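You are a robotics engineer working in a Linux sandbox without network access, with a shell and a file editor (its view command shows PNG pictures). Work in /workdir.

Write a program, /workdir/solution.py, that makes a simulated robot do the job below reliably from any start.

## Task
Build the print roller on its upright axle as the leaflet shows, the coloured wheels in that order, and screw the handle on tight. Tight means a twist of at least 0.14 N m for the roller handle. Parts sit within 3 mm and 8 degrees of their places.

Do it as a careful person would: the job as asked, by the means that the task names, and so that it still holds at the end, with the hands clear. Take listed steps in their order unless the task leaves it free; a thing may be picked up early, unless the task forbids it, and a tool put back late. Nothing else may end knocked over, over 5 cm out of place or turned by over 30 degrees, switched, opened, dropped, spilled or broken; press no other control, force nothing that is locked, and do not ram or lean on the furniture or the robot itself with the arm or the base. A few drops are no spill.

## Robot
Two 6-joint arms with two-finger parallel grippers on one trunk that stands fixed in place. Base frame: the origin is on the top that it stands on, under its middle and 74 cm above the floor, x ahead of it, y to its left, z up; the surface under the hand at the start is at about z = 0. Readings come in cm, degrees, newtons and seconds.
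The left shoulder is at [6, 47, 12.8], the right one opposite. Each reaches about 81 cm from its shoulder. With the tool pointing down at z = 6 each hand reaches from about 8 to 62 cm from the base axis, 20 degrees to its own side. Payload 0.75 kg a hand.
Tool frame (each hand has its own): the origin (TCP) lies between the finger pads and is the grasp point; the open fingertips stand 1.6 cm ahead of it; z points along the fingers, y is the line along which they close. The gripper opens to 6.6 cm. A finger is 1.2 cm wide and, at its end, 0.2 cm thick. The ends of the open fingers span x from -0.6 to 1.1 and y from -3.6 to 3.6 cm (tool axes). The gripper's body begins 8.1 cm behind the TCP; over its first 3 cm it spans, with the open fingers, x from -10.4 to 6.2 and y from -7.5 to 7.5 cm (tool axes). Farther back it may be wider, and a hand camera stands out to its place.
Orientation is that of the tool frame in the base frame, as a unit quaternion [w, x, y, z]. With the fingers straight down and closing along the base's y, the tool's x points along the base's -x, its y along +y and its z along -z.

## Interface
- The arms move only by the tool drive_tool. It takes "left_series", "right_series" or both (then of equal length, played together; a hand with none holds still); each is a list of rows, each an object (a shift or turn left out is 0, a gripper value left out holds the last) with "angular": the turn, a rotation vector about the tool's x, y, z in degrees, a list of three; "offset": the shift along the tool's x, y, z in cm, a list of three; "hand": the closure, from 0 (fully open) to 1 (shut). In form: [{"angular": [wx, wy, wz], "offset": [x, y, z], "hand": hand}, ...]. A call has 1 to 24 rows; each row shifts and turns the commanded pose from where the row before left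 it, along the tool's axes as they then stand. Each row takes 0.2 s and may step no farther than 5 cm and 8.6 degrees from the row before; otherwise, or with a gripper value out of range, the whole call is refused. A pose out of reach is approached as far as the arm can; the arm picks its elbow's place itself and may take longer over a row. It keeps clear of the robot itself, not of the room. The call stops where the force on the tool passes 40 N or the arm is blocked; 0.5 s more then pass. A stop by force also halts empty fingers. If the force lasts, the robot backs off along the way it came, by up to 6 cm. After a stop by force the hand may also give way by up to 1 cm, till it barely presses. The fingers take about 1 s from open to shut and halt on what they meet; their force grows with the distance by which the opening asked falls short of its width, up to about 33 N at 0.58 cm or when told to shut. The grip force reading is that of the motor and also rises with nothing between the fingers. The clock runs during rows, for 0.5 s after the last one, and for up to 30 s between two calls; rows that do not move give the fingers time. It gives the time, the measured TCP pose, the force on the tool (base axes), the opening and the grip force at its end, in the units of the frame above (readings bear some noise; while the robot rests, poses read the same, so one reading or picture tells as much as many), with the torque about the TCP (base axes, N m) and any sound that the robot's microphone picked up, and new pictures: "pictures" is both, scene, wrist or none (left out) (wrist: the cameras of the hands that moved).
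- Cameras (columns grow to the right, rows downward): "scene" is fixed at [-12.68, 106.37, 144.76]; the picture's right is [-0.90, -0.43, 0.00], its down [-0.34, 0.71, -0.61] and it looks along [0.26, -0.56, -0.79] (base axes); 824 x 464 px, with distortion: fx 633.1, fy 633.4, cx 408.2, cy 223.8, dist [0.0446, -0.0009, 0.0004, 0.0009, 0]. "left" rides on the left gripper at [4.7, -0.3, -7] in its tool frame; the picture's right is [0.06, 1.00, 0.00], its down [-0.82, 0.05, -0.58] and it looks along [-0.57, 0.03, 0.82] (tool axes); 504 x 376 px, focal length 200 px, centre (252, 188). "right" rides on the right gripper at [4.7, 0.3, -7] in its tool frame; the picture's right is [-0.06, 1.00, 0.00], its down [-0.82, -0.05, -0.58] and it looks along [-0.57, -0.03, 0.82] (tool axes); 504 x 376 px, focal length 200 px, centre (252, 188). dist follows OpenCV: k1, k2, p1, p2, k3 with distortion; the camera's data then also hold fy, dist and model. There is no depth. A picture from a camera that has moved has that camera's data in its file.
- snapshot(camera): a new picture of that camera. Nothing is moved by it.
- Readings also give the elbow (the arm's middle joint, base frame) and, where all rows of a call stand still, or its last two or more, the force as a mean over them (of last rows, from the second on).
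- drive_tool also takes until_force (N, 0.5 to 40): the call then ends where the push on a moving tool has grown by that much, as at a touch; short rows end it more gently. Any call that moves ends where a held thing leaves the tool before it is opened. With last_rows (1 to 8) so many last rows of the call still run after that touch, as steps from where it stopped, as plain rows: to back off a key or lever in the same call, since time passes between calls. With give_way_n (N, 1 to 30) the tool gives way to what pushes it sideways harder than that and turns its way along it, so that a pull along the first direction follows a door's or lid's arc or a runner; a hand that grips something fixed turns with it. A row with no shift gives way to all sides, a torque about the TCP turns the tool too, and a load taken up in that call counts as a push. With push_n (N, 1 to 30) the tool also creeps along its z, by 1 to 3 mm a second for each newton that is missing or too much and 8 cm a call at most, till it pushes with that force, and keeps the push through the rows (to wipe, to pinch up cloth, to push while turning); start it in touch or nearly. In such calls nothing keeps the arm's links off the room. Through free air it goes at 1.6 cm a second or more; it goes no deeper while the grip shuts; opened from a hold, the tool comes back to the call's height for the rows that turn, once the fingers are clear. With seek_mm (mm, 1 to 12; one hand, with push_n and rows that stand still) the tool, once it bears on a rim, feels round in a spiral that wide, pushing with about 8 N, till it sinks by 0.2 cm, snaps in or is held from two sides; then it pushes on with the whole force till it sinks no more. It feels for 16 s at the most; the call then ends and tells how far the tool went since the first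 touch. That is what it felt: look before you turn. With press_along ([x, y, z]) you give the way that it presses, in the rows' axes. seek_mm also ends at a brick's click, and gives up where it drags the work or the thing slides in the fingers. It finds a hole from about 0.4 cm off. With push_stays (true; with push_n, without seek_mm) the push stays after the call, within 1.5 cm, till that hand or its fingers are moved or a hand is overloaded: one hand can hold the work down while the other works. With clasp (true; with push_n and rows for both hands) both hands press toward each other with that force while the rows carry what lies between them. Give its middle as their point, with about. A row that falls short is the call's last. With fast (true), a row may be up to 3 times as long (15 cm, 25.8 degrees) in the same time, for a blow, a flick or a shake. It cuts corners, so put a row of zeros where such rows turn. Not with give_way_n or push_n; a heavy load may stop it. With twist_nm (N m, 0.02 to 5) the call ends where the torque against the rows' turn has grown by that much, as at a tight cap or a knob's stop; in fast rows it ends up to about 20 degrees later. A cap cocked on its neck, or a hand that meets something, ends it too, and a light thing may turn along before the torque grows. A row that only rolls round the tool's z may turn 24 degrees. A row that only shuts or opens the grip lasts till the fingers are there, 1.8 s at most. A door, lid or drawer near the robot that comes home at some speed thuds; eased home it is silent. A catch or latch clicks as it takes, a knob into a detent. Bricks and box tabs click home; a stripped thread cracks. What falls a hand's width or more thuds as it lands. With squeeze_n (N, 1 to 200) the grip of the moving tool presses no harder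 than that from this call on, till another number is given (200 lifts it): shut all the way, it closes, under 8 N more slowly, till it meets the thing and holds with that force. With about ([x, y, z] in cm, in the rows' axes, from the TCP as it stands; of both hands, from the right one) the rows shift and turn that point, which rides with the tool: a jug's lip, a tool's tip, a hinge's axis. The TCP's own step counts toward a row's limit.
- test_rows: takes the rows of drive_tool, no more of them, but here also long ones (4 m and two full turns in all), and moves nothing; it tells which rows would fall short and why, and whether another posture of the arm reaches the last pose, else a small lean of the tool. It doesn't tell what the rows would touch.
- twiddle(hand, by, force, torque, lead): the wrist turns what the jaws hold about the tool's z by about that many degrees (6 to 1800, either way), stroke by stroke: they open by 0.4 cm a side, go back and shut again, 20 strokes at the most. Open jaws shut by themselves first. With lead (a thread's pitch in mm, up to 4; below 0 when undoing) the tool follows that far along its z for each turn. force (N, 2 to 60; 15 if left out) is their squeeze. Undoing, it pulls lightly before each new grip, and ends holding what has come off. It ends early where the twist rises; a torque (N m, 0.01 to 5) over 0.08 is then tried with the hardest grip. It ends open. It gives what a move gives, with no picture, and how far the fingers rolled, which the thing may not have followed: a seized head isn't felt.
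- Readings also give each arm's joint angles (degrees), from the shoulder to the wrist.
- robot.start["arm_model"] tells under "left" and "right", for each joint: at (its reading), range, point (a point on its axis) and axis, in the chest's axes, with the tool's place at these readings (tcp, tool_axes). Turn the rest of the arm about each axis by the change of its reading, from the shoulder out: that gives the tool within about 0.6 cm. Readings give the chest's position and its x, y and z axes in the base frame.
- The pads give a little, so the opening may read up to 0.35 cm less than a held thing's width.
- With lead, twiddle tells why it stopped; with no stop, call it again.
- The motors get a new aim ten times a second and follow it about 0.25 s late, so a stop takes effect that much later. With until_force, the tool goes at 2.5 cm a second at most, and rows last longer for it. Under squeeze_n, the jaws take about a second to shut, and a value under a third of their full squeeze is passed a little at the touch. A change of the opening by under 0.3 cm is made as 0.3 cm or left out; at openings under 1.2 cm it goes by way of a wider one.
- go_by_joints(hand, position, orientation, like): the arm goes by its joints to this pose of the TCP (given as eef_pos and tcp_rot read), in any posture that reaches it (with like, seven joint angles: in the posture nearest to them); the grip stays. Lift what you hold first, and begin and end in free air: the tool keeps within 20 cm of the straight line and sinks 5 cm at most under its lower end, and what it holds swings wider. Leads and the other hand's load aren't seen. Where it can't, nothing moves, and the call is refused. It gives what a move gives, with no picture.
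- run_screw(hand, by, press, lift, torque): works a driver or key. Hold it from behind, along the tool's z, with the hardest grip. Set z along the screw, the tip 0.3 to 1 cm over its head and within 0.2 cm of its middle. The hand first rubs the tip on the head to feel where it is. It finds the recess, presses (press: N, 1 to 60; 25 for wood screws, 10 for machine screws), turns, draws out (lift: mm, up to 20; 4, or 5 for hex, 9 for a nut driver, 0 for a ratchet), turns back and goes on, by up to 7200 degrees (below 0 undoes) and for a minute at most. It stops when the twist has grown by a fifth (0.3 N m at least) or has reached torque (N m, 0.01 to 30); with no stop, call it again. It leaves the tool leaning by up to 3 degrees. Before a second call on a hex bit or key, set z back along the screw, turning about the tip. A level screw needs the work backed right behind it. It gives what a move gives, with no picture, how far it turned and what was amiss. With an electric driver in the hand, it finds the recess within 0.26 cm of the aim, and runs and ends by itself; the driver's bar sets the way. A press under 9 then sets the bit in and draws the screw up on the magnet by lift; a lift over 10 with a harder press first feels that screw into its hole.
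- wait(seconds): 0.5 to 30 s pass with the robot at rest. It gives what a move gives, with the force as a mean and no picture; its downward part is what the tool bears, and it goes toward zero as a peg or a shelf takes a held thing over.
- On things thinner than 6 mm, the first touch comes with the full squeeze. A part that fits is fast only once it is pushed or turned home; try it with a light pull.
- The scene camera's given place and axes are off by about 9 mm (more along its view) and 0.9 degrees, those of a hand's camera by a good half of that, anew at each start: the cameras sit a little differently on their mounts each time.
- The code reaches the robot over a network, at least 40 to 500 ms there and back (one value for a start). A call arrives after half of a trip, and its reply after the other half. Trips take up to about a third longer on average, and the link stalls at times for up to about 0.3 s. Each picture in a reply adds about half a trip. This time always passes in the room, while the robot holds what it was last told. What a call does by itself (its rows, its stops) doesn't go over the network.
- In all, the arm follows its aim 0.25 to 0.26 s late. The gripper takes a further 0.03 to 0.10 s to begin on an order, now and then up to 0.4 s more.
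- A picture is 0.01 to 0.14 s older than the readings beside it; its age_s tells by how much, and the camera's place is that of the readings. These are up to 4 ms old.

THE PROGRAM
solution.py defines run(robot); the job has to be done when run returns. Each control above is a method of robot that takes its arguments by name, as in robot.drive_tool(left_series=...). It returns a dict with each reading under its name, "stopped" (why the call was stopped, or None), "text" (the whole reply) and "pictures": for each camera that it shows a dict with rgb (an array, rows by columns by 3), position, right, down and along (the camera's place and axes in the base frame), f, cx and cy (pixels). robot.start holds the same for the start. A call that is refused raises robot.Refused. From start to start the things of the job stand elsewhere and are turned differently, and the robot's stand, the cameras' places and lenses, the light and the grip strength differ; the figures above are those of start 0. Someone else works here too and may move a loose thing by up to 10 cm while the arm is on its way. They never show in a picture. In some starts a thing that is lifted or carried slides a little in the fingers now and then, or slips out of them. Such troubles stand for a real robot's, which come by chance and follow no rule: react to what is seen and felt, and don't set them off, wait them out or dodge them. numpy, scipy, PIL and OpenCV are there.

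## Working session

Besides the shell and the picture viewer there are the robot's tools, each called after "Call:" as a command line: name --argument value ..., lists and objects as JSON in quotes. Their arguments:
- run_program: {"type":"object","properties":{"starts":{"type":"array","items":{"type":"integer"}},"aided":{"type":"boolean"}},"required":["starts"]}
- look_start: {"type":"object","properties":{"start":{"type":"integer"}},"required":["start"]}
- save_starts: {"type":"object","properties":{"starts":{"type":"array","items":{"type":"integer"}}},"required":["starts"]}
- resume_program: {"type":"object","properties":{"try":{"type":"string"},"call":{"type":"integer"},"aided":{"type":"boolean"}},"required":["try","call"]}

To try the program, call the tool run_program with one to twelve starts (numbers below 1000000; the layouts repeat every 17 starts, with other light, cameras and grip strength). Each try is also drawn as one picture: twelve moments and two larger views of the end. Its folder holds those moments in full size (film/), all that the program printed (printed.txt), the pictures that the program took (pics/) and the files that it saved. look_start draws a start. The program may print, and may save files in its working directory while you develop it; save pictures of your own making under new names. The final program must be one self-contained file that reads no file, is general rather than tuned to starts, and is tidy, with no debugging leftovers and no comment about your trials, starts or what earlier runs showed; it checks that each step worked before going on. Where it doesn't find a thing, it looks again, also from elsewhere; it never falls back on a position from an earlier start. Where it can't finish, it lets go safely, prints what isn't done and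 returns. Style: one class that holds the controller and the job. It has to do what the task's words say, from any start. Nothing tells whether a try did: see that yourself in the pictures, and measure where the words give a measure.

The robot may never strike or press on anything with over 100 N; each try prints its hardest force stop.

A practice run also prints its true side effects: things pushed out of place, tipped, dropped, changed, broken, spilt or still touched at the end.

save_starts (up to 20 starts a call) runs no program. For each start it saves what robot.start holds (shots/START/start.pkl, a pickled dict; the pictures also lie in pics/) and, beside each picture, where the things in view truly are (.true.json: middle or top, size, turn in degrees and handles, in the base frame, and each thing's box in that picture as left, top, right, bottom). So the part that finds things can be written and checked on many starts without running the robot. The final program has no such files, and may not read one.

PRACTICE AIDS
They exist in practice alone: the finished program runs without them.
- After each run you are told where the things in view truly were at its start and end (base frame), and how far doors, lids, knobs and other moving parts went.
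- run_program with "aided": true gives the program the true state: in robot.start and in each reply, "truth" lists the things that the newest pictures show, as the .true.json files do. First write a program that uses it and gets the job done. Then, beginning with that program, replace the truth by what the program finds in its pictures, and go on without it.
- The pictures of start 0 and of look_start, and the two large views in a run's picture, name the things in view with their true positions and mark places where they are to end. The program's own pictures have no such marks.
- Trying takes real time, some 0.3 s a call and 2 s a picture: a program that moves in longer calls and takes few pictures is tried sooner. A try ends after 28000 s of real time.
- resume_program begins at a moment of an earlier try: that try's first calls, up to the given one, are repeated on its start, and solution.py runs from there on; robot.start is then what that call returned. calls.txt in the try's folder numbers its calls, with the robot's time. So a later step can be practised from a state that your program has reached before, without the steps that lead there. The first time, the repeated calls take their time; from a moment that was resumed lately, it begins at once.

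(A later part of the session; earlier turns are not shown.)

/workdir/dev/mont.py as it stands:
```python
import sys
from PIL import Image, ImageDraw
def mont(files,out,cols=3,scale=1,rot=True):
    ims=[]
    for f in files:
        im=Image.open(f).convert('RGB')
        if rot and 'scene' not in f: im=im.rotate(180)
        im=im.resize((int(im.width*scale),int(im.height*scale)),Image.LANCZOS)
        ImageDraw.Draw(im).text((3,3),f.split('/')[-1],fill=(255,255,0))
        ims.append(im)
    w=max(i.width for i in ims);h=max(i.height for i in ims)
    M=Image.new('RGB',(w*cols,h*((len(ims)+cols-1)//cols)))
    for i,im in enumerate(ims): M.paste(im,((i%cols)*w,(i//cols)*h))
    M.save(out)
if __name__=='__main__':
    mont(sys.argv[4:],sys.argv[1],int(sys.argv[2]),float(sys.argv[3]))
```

```bash
cd /workdir; sed -n 330,650p src/d_job.py; cat src/z_dev.py
```

```text
    def let_go(self, hand):
        arm = self.arms[hand]
        load, arm.load = arm.load, None
        self.last_seen[load.kind] = self.tool(hand)[:3, 3]
        self.unchecked = apart(self.tool(hand), self.axle.pose) < 6
        self.grip(hand, self.opening_for(load.kind))

    def rest_options(self, hand, lean):
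        """Free places for the held part, the best first: its pose at rest, and the tool's with the part leaning so."""
        load, posts = self.arms[hand].load, self.posts()
        radius, height = SIZES[load.kind]
        rise = shift(z=max(radius, height / 2) * np.sin(np.radians(abs(lean))))
        to_tool = np.linalg.inv(load.grip) @ shift(*load.grip[:3, 3]) @ turn("y", lean) @ shift(*-load.grip[:3, 3])
        spots = place(self.axle.pose, np.vstack([arc(ring, 0, ring)[:, :3] for ring in (12, 16, 20, 24)]))
        spots = spots[(spots[:, 0] > 12) & (self.room_at(spots, posts) > 5.5)]
        places = (shift(*spots.T)[:, None] @ turn("z", np.arange(0, 360, 30))).reshape(-1, 4, 4)
        options = []
        for rest in self.rest_poses(load.kind)[:2 if load.kind == "handle" else 1]:
            poses, grips = places @ rest, self.grips_on(load.kind, rest)
            prospects = np.array([self.prospects(other, load.kind, grips) for other in HANDS])
            later = np.min([self.descent_costs(HANDS[side], load.kind, poses @ np.linalg.inv(grips[index]), posts)
                            + prospects[side, index] for side, index in self.cheapest(prospects, 24)], axis=0)
            spins = np.arange(0, 360, 60) if self.endwise(load.grip) else np.array([0, 180]) - heading(load.grip[1])
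            for spin in [0] if upright(rest) else spins:
                tools = rise @ poses @ turn("z", spin) @ to_tool
                costs = self.descent_costs(hand, load.kind, tools, posts) + later
                options += [(costs[index], poses[index], tools[index]) for index in self.cheapest(costs, 8)]
        return [option[1:] for option in sorted(options, key=lambda option: option[0])]

    def set_down(self, hand):
        """Puts the held part on a free spot, resting in the way from which it is best taken again."""
        arm, load = self.arms[hand], self.arms[hand].load
        if not load.sure:  # take it to hang straight from the fingertips
            load.grip = shift(FINGER_X, 0, 1.0 + SIZES[load.kind][1] / 3) @ turn("x", 180)
        for pose, tool in (option for lean in (0, -30, 30, -55, 55) for option in self.rest_options(hand, lean)):
            path = self.route(hand, shift(z=APPROACH) @ tool, arm.opening, then=[tool])
            if path is not None:
                break
        else:
            raise Trouble(f"there is no place to set the {load.kind} down")
        say("SET DOWN", load.kind, pose[:3, 3], "joints", self.joints_for(hand, tool), "pitch", np.degrees(np.arcsin(tool[2, 0])))  #dbg
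        self.check_load(self.travel(hand, path))
        self.check_load(self.glide(hand, shift(z=1.0) @ tool, look=True))
        self.glide(hand, shift(z=-0.25) @ tool, 0.3, free=False)
        self.parts.append(Record(kind=load.kind, pose=pose))
        self.let_go(hand)
        self.glide(hand, shift(z=APPROACH) @ tool)

    def fetch(self, kind):
        """Gets a part into a hand, held so that it can go on the axle; gives the hand."""
        for _ in range(5):
            hand = next((hand for hand in HANDS if self.arms[hand].load), None) or self.take(kind)
            load = self.arms[hand].load
            turns, costs = self.mounting_costs(hand, kind, load.grip[None])
            say("mounting", costs.min(), self.stance(load.grip), load.grip[:3, 3])  #dbg
            if load.sure and costs.min() < RELAY_COST + 1:
                load.turn, load.aside = turns[np.argmin(costs)], (0, 0)
                return hand
            self.set_down(hand)
        raise Trouble(f"the {kind} cannot be brought to the axle")

    # ---- Putting parts on the axle ----

    def seat(self, load, level, twist=0.0):
        """The tool pose that holds a part on the axle with its underside at this level."""
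        middle = shift(*load.aside, level + SIZES[load.kind][1] / 2) @ turn("z", load.turn + twist)
        return self.axle.pose @ middle @ np.linalg.inv(load.grip)

    def lower(self, hand, level, twist=0.0, pace=0.25):
        """Takes the held part along the axle toward a level; gives the level that its underside gets to."""
        load = self.arms[hand].load
        self.glide(hand, self.seat(load, level, twist), pace, free=False)
        say("lower", level, twist, self.miss(hand, self.seat(load, level, twist), load.grip[:3, 3]))  #dbg
        return (self.tool(hand) @ load.grip)[2, 3] - SIZES[load.kind][1] / 2

    def line_up(self, hand):
        """Holds the part just over the stud, and makes sure of how it lies in the fingers there."""
        load = self.arms[hand].load
        self.lower(hand, STUD_TOP + 0.5, pace=0.5)
        self.settle(hand, self.seat(load, STUD_TOP + 0.5), 0.12, load.grip[:3, 3])
        self.check_load(self.look(hand))
        if not load.sure:
            raise Trouble(f"the {load.kind} cannot be made out in the fingers")

    def put_over_stud(self, hand):
        """Brings the held part down over the stud; where it bears on the tip, tries again a little aside."""
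        load = self.arms[hand].load
        *goals, lowest = (self.seat(load, STUD_TOP + height) for height in (2.0, 1.4, 0.9))
        goal = next((goal for goal in goals if self.joint_margin(hand, self.joints_for(hand, goal)) > 0), lowest)
        path = self.route(hand, goal, self.arms[hand].opening)
        if path is None:
            self.set_down(hand)
            raise Trouble(f"there is no clear way to the axle for the {load.kind}")
        self.check_load(self.travel(hand, path))
        self.centred = False
        step, depths = (0.13, (0.5, 0.95)) if load.kind == "handle" else (0.3, (0.95,))
        for load.aside in np.r_[[(0, 0)], arc(step, 0, 6)[:, :2], arc(2 * step, 0, 11)[:, :2]]:
            self.line_up(hand)
            if all(self.lower(hand, STUD_TOP - depth) < STUD_TOP - 0.45 * depth for depth in depths):
                return
            self.lower(hand, STUD_TOP + 0.8)
        self.set_down(hand)
        raise Trouble(f"the {load.kind} does not go over the stud")

    def thread(self, hand):
        """Slides the held disc down the square shaft, turning it to and fro where it catches, and lets go."""
        load = self.arms[hand].load
        self.put_over_stud(hand)
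        self.settle(hand, self.seat(load, THREAD_START - 0.25), 0.12, load.grip[:3, 3], 2)
        for twist in (0, 5, -5, 10, -10):
            if self.lower(hand, SHAFT_TOP - 1.0, twist) < max(SHAFT_TOP - 0.45, self.stack_top() + 0.15):
                break
        else:
            raise Trouble(f"the {load.kind} does not slide on the shaft")
        stud = place(np.linalg.inv(self.seat(load, 0)) @ self.axle.pose, (0, 0, STUD_TOP))
        lowest = max(self.stack_top() + 0.1, (stud[2] - BODY_Z - 0.6) / self.seat(load, 0)[2, 2])
        try:
            if lowest < SHAFT_TOP - 1.0:
                self.lower(hand, lowest, twist, 0.6)
        finally:
            self.let_go(hand)
        return self.glide(hand, self.seat(load, STUD_TOP + 2.0, twist), look=True)

    def find_on_axle(self, kind):
        """Looks from the side for a part anywhere on the free end of the axle; gives its pose or None."""
        half, lowest = SIZES[kind][1] / 2, self.stack_top()
        middle = self.axle.pose[:3, 3] + (0, 0, (lowest + STUD_TOP) / 2 + half)
        views = self.look_at(middle, self.random.permutation(range(0, 360, 20)), (-28, -16), 8)
        if not views:
            raise Trouble("the axle cannot be looked at")
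        fits = [self.fit(views, kind, self.axle.pose @ shift(z=level + half), (0, 0, 20, 0.06, 0.06, 0.3))
                for level in np.arange(lowest, STUD_TOP, 0.6)]
        fit = max(fits, key=lambda fit: fit.score)
        say("ON AXLE", kind, fit.edges, fit.colour, fit.shown, step_between(self.axle.pose @ shift(z=lowest + half), fit.pose)); show(self, views[0], [(kind, fit.pose)], "side")  #dbg
        return fit.pose if self.plausible(fit) else None

    def dropped_in_place(self, kind):
        """Whether a disc that left the fingers at the axle lies on the stack; one caught higher up counts as loose."""
        pose = self.find_on_axle(kind)
        self.parts = [part for part in self.parts if part.pose[2, 3] < FLANGE_TOP]
        if pose is None:
            self.unchecked = False
        elif top_of(kind, pose) - SIZES[kind][1] > max(SHAFT_TOP - 0.7, self.stack_top() + 0.35):
            self.parts.append(Record(kind=kind, pose=pose))
        else:
            return True
        return False

    def add_disc(self, kind):
        """Puts a disc on the stack, and looks that it lies there."""
        if not (self.unchecked and self.dropped_in_place(kind)):
            view = self.thread(self.fetch(kind))
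            seat = self.axle.pose @ shift(z=self.stack_top() + SIZES[kind][1] / 2)
            fit = self.fit([view], kind, seat, (0, 0, 0, 0.08, 0.08, 0))
            say("SEATED", kind, fit.edges, fit.colour, fit.shown, step_between(seat, fit.pose)); show(self, view, [(kind, fit.pose)], "seated")  #dbg
            if not self.plausible(fit):
                raise Trouble(f"the {kind} is not seen on the stack")
            if SIDE_TEST: self.find_on_axle(kind)  #dbg
        self.unchecked = False
        self.stack.append(kind)

    # ---- The handle ----

    def along_axle(self, height, twist):
        """The tool pose on the axle's line at which the nearer arm's wrist has this twist."""
        tool = downward((*self.axle.pose[:2, 3], height), 0)
        return tool @ turn("z", twist - self.joints_for(self.axle_hand(), tool)[5])

    def centre_on_stud(self):
        """Measures the stud anew from two opposite sides, as the axle has some play in its socket."""
        views = self.tour(self.axle_hand(), [self.along_axle(STUD_TOP + 3.5, twist) for twist in (70, -110)])
        if not views:
            raise Trouble("the stud cannot be looked at")
        rise = shift(z=self.stack_top() - SIZES["end disc"][1] / 2)
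        disc = self.fit(views, "end disc", self.axle.pose @ rise, (0, 0, 3, 0.15, 0.15, 0.15))
        if not self.plausible(disc):
            raise Trouble("the top of the stack could not be made out")
        stud = self.fit(views, "stud", disc.pose @ np.linalg.inv(rise), (0, 0, 0, 0.06, 0.06, 0.1))
        say("CENTRE", disc.edges, disc.colour, step_between(self.axle.pose @ rise, disc.pose), stud.edges, step_between(self.axle.pose, stud.pose)[3:]); [show(self, view, [("end disc", disc.pose), ("stud", stud.pose)], "centre") for view in views]  #dbg
        self.axle = Record(pose=shift(*(stud.pose - self.axle.pose)[:2, 3]) @ self.axle.pose)
        for view in views:
            self.note(view, self.axle, self.axle.pose, (0, 0, STUD_TOP))
        self.centred = True

    def start_handle(self):
        """Sets the handle on the stud and gives it a first turn under light pressure."""
        hand = self.fetch("handle")
        self.put_over_stud(hand)
        try:
            self.roll(hand, min(240, 140 - self.arms[hand].joints[5]), twist_nm=SNUG)
        finally:
            self.let_go(hand)
            self.stack.append("handle")

    def add_handle(self):
        """Screws the handle on until the wrist feels it tight."""
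        if self.unchecked and "handle" not in self.stack and self.find_on_axle("handle") is not None:
            self.stack.append("handle")
        if "handle" not in self.stack:
            if not self.centred and not any(arm.load for arm in self.arms.values()):
                self.centre_on_stud()
            self.start_handle()
        hand = self.axle_hand()
        self.park(HANDS[hand == "left"])
        for _ in range(9):
            self.grip_handle(hand)
            reply = self.roll(hand, 240, twist_nm=SNUG)
            say("stroke", self.arms[hand].joints[5], reply[hand + "_wrist_torque"], reply[hand + "_force"], self.arms[hand].opening, self.tool(hand)[:3, 3] - self.axle.pose[:3, 3], reply["stopped"])  #dbg
            tight = reply["stopped"] and self.tighten(hand)
            self.grip(hand, 5.5)
            if tight:
                break
        else:
            raise Trouble("the handle does not get tight")
        self.roll(hand, -self.arms[hand].joints[5])
        pose = self.see_handle(self.look(hand))
        if pose[2, 3] - SIZES["handle"][1] / 2 > THREAD_END + 0.45:
            raise Stuck("the handle is tight before it is down")

    def see_handle(self, view):
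        """The pose of the handle on the stud in a view from along the axle."""
        middle = self.axle.pose @ shift(z=THREAD_END + SIZES["handle"][1] / 2)
        fit = self.fit([view], "handle", middle, (0, 0, 25, 0.08, 0.08, 0.3), 600)
        say("handle", fit.edges, fit.colour, fit.shown, step_between(middle, fit.pose)); show(self, view, [("handle", fit.pose)], "handle")  #dbg
        self.unchecked = False
        if not self.plausible(fit):
            self.stack.remove("handle")
            raise Trouble("the handle is not on the stud")
        return fit.pose

    def grip_handle(self, hand):
        """Turns the open hand back round the handle on the stud, and shuts it on a pair of flats."""
        arm = self.arms[hand]
        tool = self.along_axle(THREAD_START + SIZES["handle"][1] - HANDLE_OVERLAP + TIP_Z - 0.3, -120)
        path = self.route(hand, tool, 5.5)
        if path is None:
            raise Trouble("there is no clear way to the handle")
        pose = self.see_handle(self.travel(hand, path, 5.5))
        tool = tool @ turn("z", wrap(heading(tool[:, 0]) - heading(pose[:, 0]), 60))
        self.glide(hand, tool)
        self.settle(hand, tool, 0.15, tries=2)
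        self.grip(hand, 0)
        if abs(arm.opening - HANDLE_FLATS) > 0.4:
            raise Trouble("the fingers missed the handle")
        self.drive(hand, [{"offset": [0, 0, 0.2]}])
        arm.aim = arm.aim @ shift(z=0.2)

    def tighten(self, hand):
        """Turns on in small steps from a first resistance; gives whether the twist has become that of tight."""
        for _ in range(min(20, int((JOINT_HIGH[5] - self.arms[hand].joints[5]) / 2))):
            twist = self.roll(hand, 2)[f"{hand}_wrist_torque"][2]
            say("   tighten", self.arms[hand].joints[5], twist, self.arms[hand].opening)  #dbg
            if twist > TIGHT:
                self.roll(hand, -3)
                return True
        return False

    # ---- The job ----

    def recover(self):
        """After a mishap: opens the hands that hold nothing, and lifts them clear of everything."""
        for hand, arm in self.arms.items():
            if arm.parked:
                continue
            self.drive(hand, [{}] * 6)
            if arm.load and not self.holding(hand):
                self.let_go(hand)
            if not arm.load and arm.opening < 4.5:
                self.grip(hand, 4.7)
            lifted = shift(z=np.arange(16.0)) @ self.tool(hand)
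            joints, posts = self.joints_for(hand, lifted), np.r_[self.posts(), [(0, 0, 200, 3.0)]]
            room = np.minimum(1.5, self.clearance(hand, joints, arm.opening, posts, arm.load))
            lift = np.argmax(np.where(self.joint_margin(hand, joints) > -3, room, -np.inf))
            if lift:
                self.glide(hand, lifted[lift], 0.6, free=False)

    def persist(self, step, *arguments):
        """Repeats a step until it works."""
        for attempt in range(14):
            try:
                if attempt:
                    self.recover()
                return step(*arguments)
            except (Trouble, self.robot.Refused) as trouble:
                reason = str(trouble)
                say("TROUBLE", trouble)  #dbg
        raise Stuck(reason)

    def withdraw(self):
        """Sets down what a hand still holds, and parks both arms."""
        self.recover()
        for hand, arm in sorted(self.arms.items(), key=lambda item: item[1].parked):
            if arm.load:
                self.set_down(hand)
            self.park(hand)

    def build(self):
        try:
            self.persist(self.survey)
            self.persist(self.measure_axle)
            dump_state(self, 'axle')  #dbg
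            for wheel in self.leaflet.wheels:
                self.persist(self.add_disc, wheel)
                self.persist(self.add_disc, "end disc" if wheel == self.leaflet.wheels[-1] else "spacer")
            dump_state(self, 'discs')  #dbg
            self.persist(self.add_handle)
            print("The roller is built and its handle is tight.")
        except Stuck as reason:
            missing = ", ".join((Counter(STOCK) - Counter(self.stack)).elements()) or "none"
            print(f"Not finished, as {reason}. Parts not on the axle: {missing}. The handle is not screwed home.")
        try:
            self.persist(self.withdraw)
        except Stuck as reason:
            print(f"The arms are not parked, as {reason}.")


def run(robot):
    RollerBuilder(robot).build()


import pickle, traceback, time as _time
np.set_printoptions(precision=2, suppress=True, linewidth=250)
_out = None
SIDE_TEST = False
_count = [0, 0]
def say(*a):
    global _out
    if _out is None: _out = open('out.txt', 'w')
    print('[%d]' % _count[1], *[round(float(x), 2) if isinstance(x, (float, np.floating)) else x for x in a], file=_out, flush=True)
def show(b, v, items, tag):
    scale = 2
    im = cv2.resize(np.clip(v.rgb, 0, 255).astype(np.uint8), None, fx=scale, fy=scale, interpolation=cv2.INTER_CUBIC)
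    for kind, pose in items:
        sh = b.shape(kind, (np.linalg.inv(pose) @ b.camera(v))[:3, 3])
        for p in np.clip((b.project(v, place(pose, sh.edges[:, :3])) + .5) * scale - .5, -99, 9999):
            cv2.circle(im, tuple(np.int32(p * 16).tolist()), 18, (255, 0, 255), -1, cv2.LINE_AA, 4)
    _count[0] += 1
    cv2.imwrite('v%03d_%s.jpg' % (_count[0], tag), im[..., ::-1], [cv2.IMWRITE_JPEG_QUALITY, 88])
class _Tap:
    def __init__(s, robot):
        s.r, s.start, s.Refused = robot, robot.start, robot.Refused
        s.f = open('log.pkl', 'wb'); pickle.dump(dict(robot.start, call='start'), s.f)
    def __getattr__(s, name):
        def call(**k):
            _count[1] += 1
            o = getattr(s.r, name)(**k)
            pickle.dump(dict(o, call=name, args=k, n=_count[1]), s.f); s.f.flush()
            return o
        return call
def dump_state(b, name):
    pickle.dump(dict({k: v for k, v in vars(b).items() if k != 'robot'}, n=_count[1]), open('state_%s.pkl' % name, 'wb'))
def job(b):
    b.build()
def run(robot):
    b = RollerBuilder(_Tap(robot))
    try:
        job(b)
    except Exception:
        say(traceback.format_exc()); print(traceback.format_exc()[-300:])
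    dump_state(b, 'end')
    say('cpu', _time.process_time())
```

```bash
cd /workdir; grep -v -e follow -e nudge runs/033_start301/out.txt | sed -n '/^\[2[3-9][0-9]\]/,$p' | cut -c1-220 | head -170; ls runs/033_start301 | tr '\n' ' '
```

```text
[230] load 0.61 0.94 1.0 change [-0.28  0.24 -0.81  0.01 -0.   -0.  ]
[231] lower 17.45 0.0 [0.07 0.03 0.97]
[232] lower 19.2 0.0 [ 0.04  0.1  -0.05]
[233] lower 18.9 0.0 [0.01 0.14 0.66]
[236] load 0.61 0.94 1.0 change [-0.28  0.08 -0.99 -0.01  0.01 -0.  ]
[237] lower 17.45 0.0 [-0.06  0.11  0.85]
[238] lower 19.2 0.0 [ 0.11  0.18 -0.12]
[239] lower 18.9 0.0 [-0.06 -0.06  0.68]
[243] load 0.62 0.94 1.0 change [-0.14  0.06  0.88  0.03  0.   -0.01]
[244] lower 17.45 0.0 [0.09 0.09 0.95]
[245] lower 19.2 0.0 [0.06 0.05 0.07]
[246] lower 18.9 0.0 [-0.02  0.21  0.88]
[249] load 0.58 0.94 1.0 change [-0.17  0.15  4.64 -0.02 -0.01  0.02]
[249]   again 0.58 0.94 1.0 change [-0.09  0.28  5.51 -0.03  0.    0.02] SLID
[249] TROUBLE the spacer has moved in the fingers
[251] mounting 0.6 -33.52 [ 0.14 -0.01  1.41]
[253] load 0.6 0.94 1.0 change [ 0.28 -0.32  0.24 -0.03 -0.02  0.01]
[254] lower 18.9 0.0 [0.1  0.2  0.65]
[259] load 0.61 0.94 1.0 change [ 0.4  -0.1   0.34 -0.01  0.    0.  ]
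[260] lower 17.45 0.0 [0.08 0.16 0.65]
[261] lower 19.2 0.0 [ 0.05  0.01 -0.12]
[262] lower 18.9 0.0 [ 0.1  -0.   -0.18]
[266] load 0.62 0.94 1.0 change [ 0.25 -0.1  -0.47  0.    0.   -0.  ]
[267] lower 17.45 0.0 [-0.16  0.02  0.61]
[268] lower 19.2 0.0 [ 0.17  0.13 -0.18]
[269] lower 18.9 0.0 [ 0.07  0.04 -0.21]
[277] load 0.65 0.94 1.0 change [-0.04 -0.05 -1.37  0.01  0.01 -0.01]
[278] lower 17.45 0.0 [0.03 0.22 0.69]
[279] lower 19.2 0.0 [ 0.09  0.08 -0.16]
[280] lower 18.9 0.0 [-0.16  0.17  0.93]
[288] load 0.62 0.94 1.0 change [-0.09  0.23  0.33 -0.01 -0.    0.01]
[289] lower 17.45 0.0 [0.06 0.09 0.66]
[290] lower 19.2 0.0 [ 0.01  0.1  -0.17]
[291] lower 18.9 0.0 [0.07 0.22 0.78]
[298] load 0.63 0.94 1.0 change [ 0.01 -0.11  0.04 -0.01  0.    0.  ]
[299] lower 17.45 0.0 [-0.12  0.05  0.76]
[300] lower 19.2 0.0 [-0.06 -0.01 -0.14]
[301] lower 18.9 0.0 [0.05 0.14 0.69]
[305] load 0.62 0.94 1.0 change [ 0.05  0.06 -0.26 -0.    0.    0.  ]
[306] lower 17.45 0.0 [-0.12  0.14  0.64]
[307] lower 19.2 0.0 [ 0.01  0.06 -0.12]
[308] lower 18.9 0.0 [0.15 0.04 0.14]
[316] load 0.62 0.94 1.0 change [ 0.1  -0.    1.56 -0.01 -0.01 -0.  ]
[317] lower 17.45 0.0 [0.15 0.16 0.81]
[318] lower 19.2 0.0 [ 0.07  0.13 -0.29]
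[319] lower 18.9 0.0 [ 0.06  0.02 -0.17]
[321] load 0.6 0.94 1.0 change [-0.18  0.05  1.44  0.04 -0.   -0.01]
[322] lower 17.45 0.0 [0.12 0.17 0.62]
[323] lower 19.2 0.0 [ 0.06  0.13 -0.15]
[324] lower 18.9 0.0 [ 0.04  0.09 -0.06]
[326] load 0.63 0.94 1.0 change [-0.    0.04 -0.59 -0.02  0.01  0.01]
[327] lower 17.45 0.0 [-0.06  0.07  0.6 ]
[328] lower 19.2 0.0 [ 0.03  0.05 -0.14]
[329] lower 18.9 0.0 [-0.04  0.03 -0.18]
[331] load 0.63 0.94 1.0 change [ 0.13 -0.23 -1.51  0.   -0.   -0.  ]
[332] lower 17.45 0.0 [0.04 0.17 0.72]
[333] lower 19.2 0.0 [ 0.16  0.15 -0.26]
[334] lower 18.9 0.0 [ 0.11  0.23 -0.  ]
[342] load 0.64 0.94 1.0 change [ 0.01  0.05  0.04  0.01 -0.   -0.01]
[343] lower 17.45 0.0 [-0.15  0.09  0.68]
[344] lower 19.2 0.0 [ 0.06  0.1  -0.16]
[345] lower 18.9 0.0 [-0.02  0.3   0.69]
[350] load 0.63 0.94 1.0 change [-0.13 -0.05 -2.75  0.05  0.01 -0.01]
[351] lower 17.45 0.0 [0.04 0.09 0.98]
[352] lower 19.2 0.0 [ 0.08 -0.01 -0.07]
[353] lower 18.9 0.0 [0.04 0.08 0.53]
[361] load 0.62 0.94 1.0 change [-0.01  0.18  1.59 -0.04 -0.01  0.01]
[362] lower 17.45 0.0 [0.05 0.08 0.96]
[363] lower 19.2 0.0 [ 0.11  0.16 -0.13]
[364] lower 18.9 0.0 [0.03 0.07 0.88]
[368] load 0.65 0.94 1.0 change [-0.43  0.23  1.49 -0.   -0.    0.01]
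[369] lower 17.45 0.0 [0.05 0.02 0.62]
[370] lower 19.2 0.0 [ 0.03  0.   -0.06]
[371] lower 18.9 0.0 [-0.09  0.14  0.58]
[379] load 0.58 0.94 1.0 change [ 0.19 -0.49  0.92  0.01 -0.01 -0.01]
[380] lower 17.45 0.0 [ 0.05 -0.04  0.  ]
[381] lower 15.7 0 [ 0.03 -0.27  1.44]
[382] lower 15.7 5 [0.05 0.05 1.48]
[383] lower 15.7 -5 [ 0.08 -0.12  1.45]
[384] lower 15.7 10 [-0.09  0.13  1.64]
[385] lower 15.7 -10 [ 0.09 -0.02  1.47]
[385] TROUBLE the spacer does not slide on the shaft
[387] mounting 0.59 -32.91 [ 0.15 -0.03  1.4 ]
[389] load 0.35 0.52 1.0 change [ 0.13 -0.04 -0.9  -0.02  0.04 -0.09]
[389]   wide 0.57 0.94 1.0 [ -0.41 -51.38  -1.72   0.1    0.04   0.38] SLID
[389] TROUBLE the spacer has moved in the fingers
[390] mounting inf 18.47 [-0.14  0.01  1.14]
[391] SET DOWN spacer [33.96  3.79  0.45] joints [-60.95  28.67  92.69  12.1   41.71 139.08] pitch 18.47
[393] load 0.74 0.94 1.0 change [-0.26 -0.18  0.27 -0.06  0.01  0.05]
[394] load 0.75 0.94 1.0 change [-0.16 -0.05 -0.   -0.   -0.    0.01]
[401] TAKE spacer [33.96  3.79  0.45] right cost 0.01 joints [60.91 51.22 48.35  0.21 76.78 10.03] pitch -4.0
[403] confirm spacer 0.81 0.94 1.0 moved [ 0.    0.    0.5  -0.26  0.05  0.  ]
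[404] confirm spacer 0.75 0.94 1.0 moved [0.   0.   0.24 0.   0.   0.  ]
[404] height 0.1
[407] gripped 3.65 [ 0.02 -0.1  -0.17]
[408] load 0.57 0.94 1.0 change [ 0.63 -0.57 -5.09 -0.03 -0.09 -0.05]
[408]   again 0.56 0.94 1.0 change [ 0.81 -0.27 -8.74 -0.04 -0.1  -0.06] SLID
[408]   wide 0.58 0.94 1.0 [ 0.78 -1.25 -5.6  -0.02 -0.12 -0.1 ]
[408] mounting 0.01 -4.52 [ 0.08 -0.03  1.15]
[411] load 0.55 0.94 1.0 change [ 0.39  0.49  0.82  0.03  0.08 -0.17]
[411]   wide 0.59 0.94 1.0 [ 1.85  0.33 15.32 -0.    0.07 -0.24]
[412] lower 18.9 0.0 [-0.03 -0.01 -0.01]
[414] load 0.6 0.94 1.0 change [ 0.43  0.02 -0.18 -0.   -0.01 -0.03]
[415] lower 17.45 0.0 [-0.07 -0.03  0.03]
[416] lower 15.7 0 [0.03 0.18 0.71]
[417] lower 15.7 5 [0.06 0.08 0.65]
[418] lower 15.7 -5 [ 0.04 -0.02  0.58]
[419] lower 15.7 10 [0.02 0.05 0.49]
[420] lower 11.3 10 [0.15 0.13 0.55]
[422] SEATED spacer 0.28 0.23 1.0 [ 0.   0.  -0.  -0.   0.2  0. ]
[422] TROUBLE the spacer is not seen on the stack
[426] ON AXLE spacer 0.45 0.72 1.0 [ 0.    0.   54.81  0.01 -0.01  5.08]
[427] TAKE spacer [ 31.09 -11.96  16.73] right cost 1.11 joints [ 54.67  16.03  77.53  -1.03  90.16 148.01] pitch -4.0
[429] confirm spacer 0.65 0.94 1.0 moved [  0.     0.   -34.86   0.3   -0.13   0.  ]
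[429] TROUBLE the right arm cannot go straight there
[433] ON AXLE spacer 0.41 0.72 1.0 [ 0.    0.   33.72  0.04  0.04  5.09]
[558] cpu 53.43
calls.txt film film.png log.pkl out.txt pics printed.txt solution.py state_axle.pkl state_end.pkl v001_pre.jpg v002_pre.jpg v003_load.jpg v004_load.jpg v005_load.jpg v006_seated.jpg v007_pre.jpg v008_pre.jpg v009_load.jpg v010_load.jpg v011_load.jpg v012_seated.jpg v013_pre.jpg v014_pre.jpg v015_load.jpg v016_load.jpg v017_load.jpg v018_seated.jpg v019_pre.jpg v020_pre.jpg v021_load.jpg v022_load.jpg v023_load.jpg v024_load.jpg v025_load.jpg v026_load.jpg v027_load.jpg v028_load.jpg v029_load.jpg v030_load.jpg v031_load.jpg v032_load.jpg v033_load.jpg v034_load.jpg v035_load.jpg v036_load.jpg v037_load.jpg v038_load.jpg v039_load.jpg v040_load.jpg v041_load.jpg v042_load.jpg v043_load.jpg v044_load.jpg v045_load.jpg v046_load.jpg v047_load.jpg v048_load.jpg v049_load.jpg v050_load.jpg v051_load.jpg v052_load.jpg v053_load.jpg v054_load.jpg v055_load.jpg v056_load.jpg v057_load.jpg v058_pre.jpg v059_pre.jpg v060_load.jpg v061_load.jpg v062_load.jpg v063_seated.jpg v064_side.jpg v065_pre.jpg v066_side.jpg 
```

```bash
cd /workdir; grep -v -e follow -e nudge runs/033_start301/out.txt | cut -c1-220 | head -110; R=runs/033_start301; python dev/mont.py /tmp/a.png 3 0.6 $R/v021_load.jpg $R/v023_load.jpg $R/v040_load.jpg $R/v054_load.jpg $R/v055_load.jpg $R/v060_load.jpg $R/v062_load.jpg $R/v063_seated.jpg $R/v064_side.jpg $R/v065_pre.jpg $R/v066_side.jpg $R/v018_seated.jpg
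```

```text
[35] survey 9 55 [-0.6   0.09  0.13  1.93  1.58 -0.68  0.37  0.23 -0.19 -0.12  0.19  0.25  0.63 -0.12  0.08] [ 0.39  0.23  0.04 -1.07 -0.59  1.47  0.23 -0.06  0.2   0.4  -0.21 -0.81 -0.13  0.02  0.09]
[35] axle [ 31.04 -12.14] leaflet [54.65  7.49] ['yellow wheel', 'green wheel', 'red wheel', 'purple wheel']
[52]    shaft seen right 0.48 0.5 [0.09 0.  ]
[52]    shaft seen right 0.48 0.44 [0.05 0.01]
[52]    shaft seen right 0.48 0.53 [0.01 0.04]
[52]    shaft seen left 0.44 0.54 [-0.1  -0.01]
[52]    shaft seen left 0.44 0.44 [-0.01  0.01]
[52]    shaft seen left 0.44 0.43 [ 0.05 -0.  ]
[52] shaft 6 0.46 [ 31.06 -11.99] 2.09 0.89
[56] TAKE yellow wheel [24.19 -1.72  0.8 ] right cost 0.12 joints [  62.81   37.02   75.69   13.28   73.66 -121.48] pitch -13.0
[58] confirm yellow wheel 0.73 0.94 1.0 moved [ 0.    0.    2.68 -0.07 -0.04  0.  ]
[59] confirm yellow wheel 0.7 0.94 1.0 moved [ 0.    0.    6.23 -0.02 -0.02  0.  ]
[59] height 0.11
[63] gripped 5.13 [-0.03 -0.02 -0.15]
[64] load 0.65 0.94 1.0 change [ 0.57 -0.62 -0.13 -0.06 -0.02 -0.04]
[64] mounting 0.1 -13.64 [ 0.21 -0.02  0.95]
[67] load 0.65 0.94 1.0 change [-0.37 -0.12 -0.48  0.02  0.02 -0.02]
[68] lower 18.9 0.0 [-0.09  0.07 -0.09]
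[70] load 0.65 0.94 1.0 change [-0.23 -0.17  0.17  0.01 -0.    0.02]
[71] lower 17.45 0.0 [-0.12  0.18  0.06]
[74] lower 15.7 0 [ 0.05 -0.04  0.01]
[75] lower 8.92 0 [-0.04  0.01  0.11]
[77] SEATED yellow wheel 0.52 0.76 1.0 [ 0.    0.   -0.   -0.05 -0.03  0.  ]
[78] TAKE spacer [ 38.44 -10.27   0.45] right cost 0.56 joints [  46.65   34.34   79.88    5.29   66.97 -106.06] pitch -4.0
[80] confirm spacer 0.79 0.94 1.0 moved [ 0.    0.    2.27 -0.01  0.11  0.  ]
[81] confirm spacer 0.75 0.94 1.0 moved [ 0.    0.   -2.04  0.01 -0.01  0.  ]
[81] height 0.07
[83] gripped 3.65 [-0.04  0.07 -0.09]
[84] load 0.61 0.85 1.0 change [-0.18 -0.78  2.01 -0.03  0.03 -0.03]
[84] mounting 0.01 -4.73 [ 0.29 -0.01  1.19]
[87] load 0.58 0.85 1.0 change [-0.28 -0.12  2.3  -0.03  0.01 -0.09]
[87]   wide 0.57 0.94 1.0 [ 3.21  4.05  7.05 -0.09  0.05 -0.15]
[88] lower 18.9 0.0 [-0.04 -0.04 -0.09]
[90] load 0.59 0.85 1.0 change [ 0.45 -0.18  1.15 -0.02  0.03 -0.05]
[91] lower 17.45 0.0 [-0.04 -0.09 -0.16]
[93] lower 15.7 0 [-0.06 -0.01  0.01]
[94] lower 9.09 0 [-0.08  0.06  0.08]
[96] SEATED spacer 0.53 0.68 1.0 [ 0.    0.   -0.   -0.06  0.01  0.  ]
[100] TAKE green wheel [14.55 20.99  0.8 ] left cost 0.74 joints [-51.75   8.17 130.58 -34.08  58.54 137.83] pitch -31.0
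[102] confirm green wheel 0.63 0.94 1.0 moved [ 0.    0.   -0.62 -0.11  0.08  0.  ]
[103] confirm green wheel 0.63 0.94 1.0 moved [ 0.    0.    2.71 -0.03  0.06  0.  ]
[103] height 0.06
[105] gripped 5.15 [-0.02 -0.01  0.2 ]
[106] load 0.66 0.94 1.0 change [-0.21 -0.09 -0.45 -0.02  0.07  0.02]
[106] mounting 0.56 -31.21 [0.32 0.   1.32]
[109] load 0.61 0.94 1.0 change [-0.46  0.02  1.44  0.   -0.01 -0.02]
[110] lower 18.9 0.0 [ 0.05 -0.01  0.55]
[113] load 0.59 0.94 1.0 change [ 0.02  0.26  1.    0.01  0.   -0.01]
[114] lower 17.45 0.0 [0.02 0.   0.34]
[117] lower 15.7 0 [-0.09 -0.17  0.25]
[118] lower 9.7 0 [ 0.06 -0.17  0.16]
[120] SEATED green wheel 0.43 0.71 0.74 [ 0.    0.   -0.    0.02  0.02  0.  ]
[121] TAKE spacer [33.62 27.83  0.45] left cost 0.59 joints [ -47.58   22.38  107.48   19.64   72.94 -146.39] pitch -31.0
[123] confirm spacer 0.76 0.94 1.0 moved [ 0.    0.   -0.51  0.02  0.06  0.  ]
[124] confirm spacer 0.73 0.94 1.0 moved [ 0.    0.   -4.86  0.04  0.01  0.  ]
[124] height 0.04
[127] gripped 3.63 [-0.06 -0.09 -0.04]
[128] load 0.66 0.94 1.0 change [0.14 0.11 2.73 0.03 0.02 0.03]
[128] mounting 0.55 -31.01 [0.18 0.01 1.43]
[132] load 0.61 0.94 1.0 change [ 0.27  0.69  1.12  0.   -0.04  0.04]
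[133] lower 18.9 0.0 [0.01 0.11 0.79]
[137] load 0.6 0.94 1.0 change [ 0.13  0.29  1.1   0.01  0.01 -0.  ]
[138] lower 17.45 0.0 [ 0.   -0.02  0.6 ]
[139] lower 19.2 0.0 [ 0.03 -0.1  -0.01]
[140] lower 18.9 0.0 [ 0.09 -0.08  0.27]
[148] load 0.63 0.94 1.0 change [ 0.06  0.04  0.29 -0.   -0.    0.  ]
[149] lower 17.45 0.0 [ 0.11 -0.06  0.59]
[150] lower 19.2 0.0 [ 0.03 -0.05 -0.15]
[151] lower 18.9 0.0 [ 0.11 -0.03 -0.01]
[153] load 0.6 0.94 1.0 change [ 0.07  0.1   0.57  0.    0.01 -0.01]
[154] lower 17.45 0.0 [0.16 0.03 0.77]
[155] lower 19.2 0.0 [ 0.02 -0.11 -0.12]
[156] lower 18.9 0.0 [0.12 0.03 0.59]
[163] load 0.63 0.94 1.0 change [-0.09  0.08 -0.81  0.01 -0.   -0.01]
[164] lower 17.45 0.0 [0.   0.01 0.67]
[165] lower 19.2 0.0 [ 0.01 -0.04 -0.2 ]
[166] lower 18.9 0.0 [-0.15  0.27  0.52]
[172] load 0.62 0.94 1.0 change [-0.05 -0.03  0.12 -0.01  0.    0.01]
[173] lower 17.45 0.0 [0.13 0.03 0.67]
[174] lower 19.2 0.0 [ 0.07 -0.11 -0.22]
[175] lower 18.9 0.0 [-0.16 -0.01  0.65]
[179] load 0.6 0.94 1.0 change [ 0.09 -0.06  0.98 -0.    0.01  0.01]
[180] lower 17.45 0.0 [ 0.   -0.04  0.67]
[181] lower 19.2 0.0 [-0.   -0.03 -0.02]
[182] lower 18.9 0.0 [0.21 0.23 0.68]
[190] load 0.61 0.94 1.0 change [-0.05  0.12 -0.81  0.   -0.01 -0.01]
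[191] lower 17.45 0.0 [-0.06 -0.03  0.62]
[192] lower 19.2 0.0 [ 0.07  0.05 -0.08]
[193] lower 18.9 0.0 [-0.04 -0.07 -0.08]
[195] load 0.6 0.94 1.0 change [-0.1  -0.1   0.54  0.01  0.01  0.  ]
[196] lower 17.45 0.0 [0.08 0.04 0.63]
[197] lower 19.2 0.0 [ 0.07 -0.06 -0.02]
[198] lower 18.9 0.0 [-0.01 -0.02 -0.02]
[200] load 0.6 0.94 1.0 change [ 0.15  0.13 -1.35 -0.02  0.    0.01]
[201] lower 17.45 0.0 [0.12 0.02 0.93]
[202] lower 19.2 0.0 [ 0.13 -0.05 -0.  ]
[203] lower 18.9 0.0 [ 0.03 -0.    0.02]
[205] load 0.62 0.94 1.0 change [ 0.01 -0.01 -0.01  0.   -0.    0.  ]
[206] lower 17.45 0.0 [0.05 0.04 1.04]
[207] lower 19.2 0.0 [ 0.08 -0.1   0.04]
[208] lower 18.9 0.0 [ 0.03 -0.    0.73]
[216] load 0.64 0.94 1.0 change [-0.    0.59  3.01  0.    0.   -0.  ]
[217] lower 17.45 0.0 [0.11 0.11 1.03]
[218] lower 19.2 0.0 [ 0.08  0.13 -0.12]
[219] lower 18.9 0.0 [ 0.1  -0.02 -0.23]
[222] load 0.63 0.94 1.0 change [-0.14 -0.04 -3.08  0.02 -0.01 -0.01]
[223] lower 17.45 0.0 [0.04 0.1  1.  ]
[224] lower 19.2 0.0 [ 0.03 -0.02  0.06]
[225] lower 18.9 0.0 [ 0.09 -0.05  0.8 ]
[230] load 0.61 0.94 1.0 change [-0.28  0.24 -0.81  0.01 -0.   -0.  ]
```

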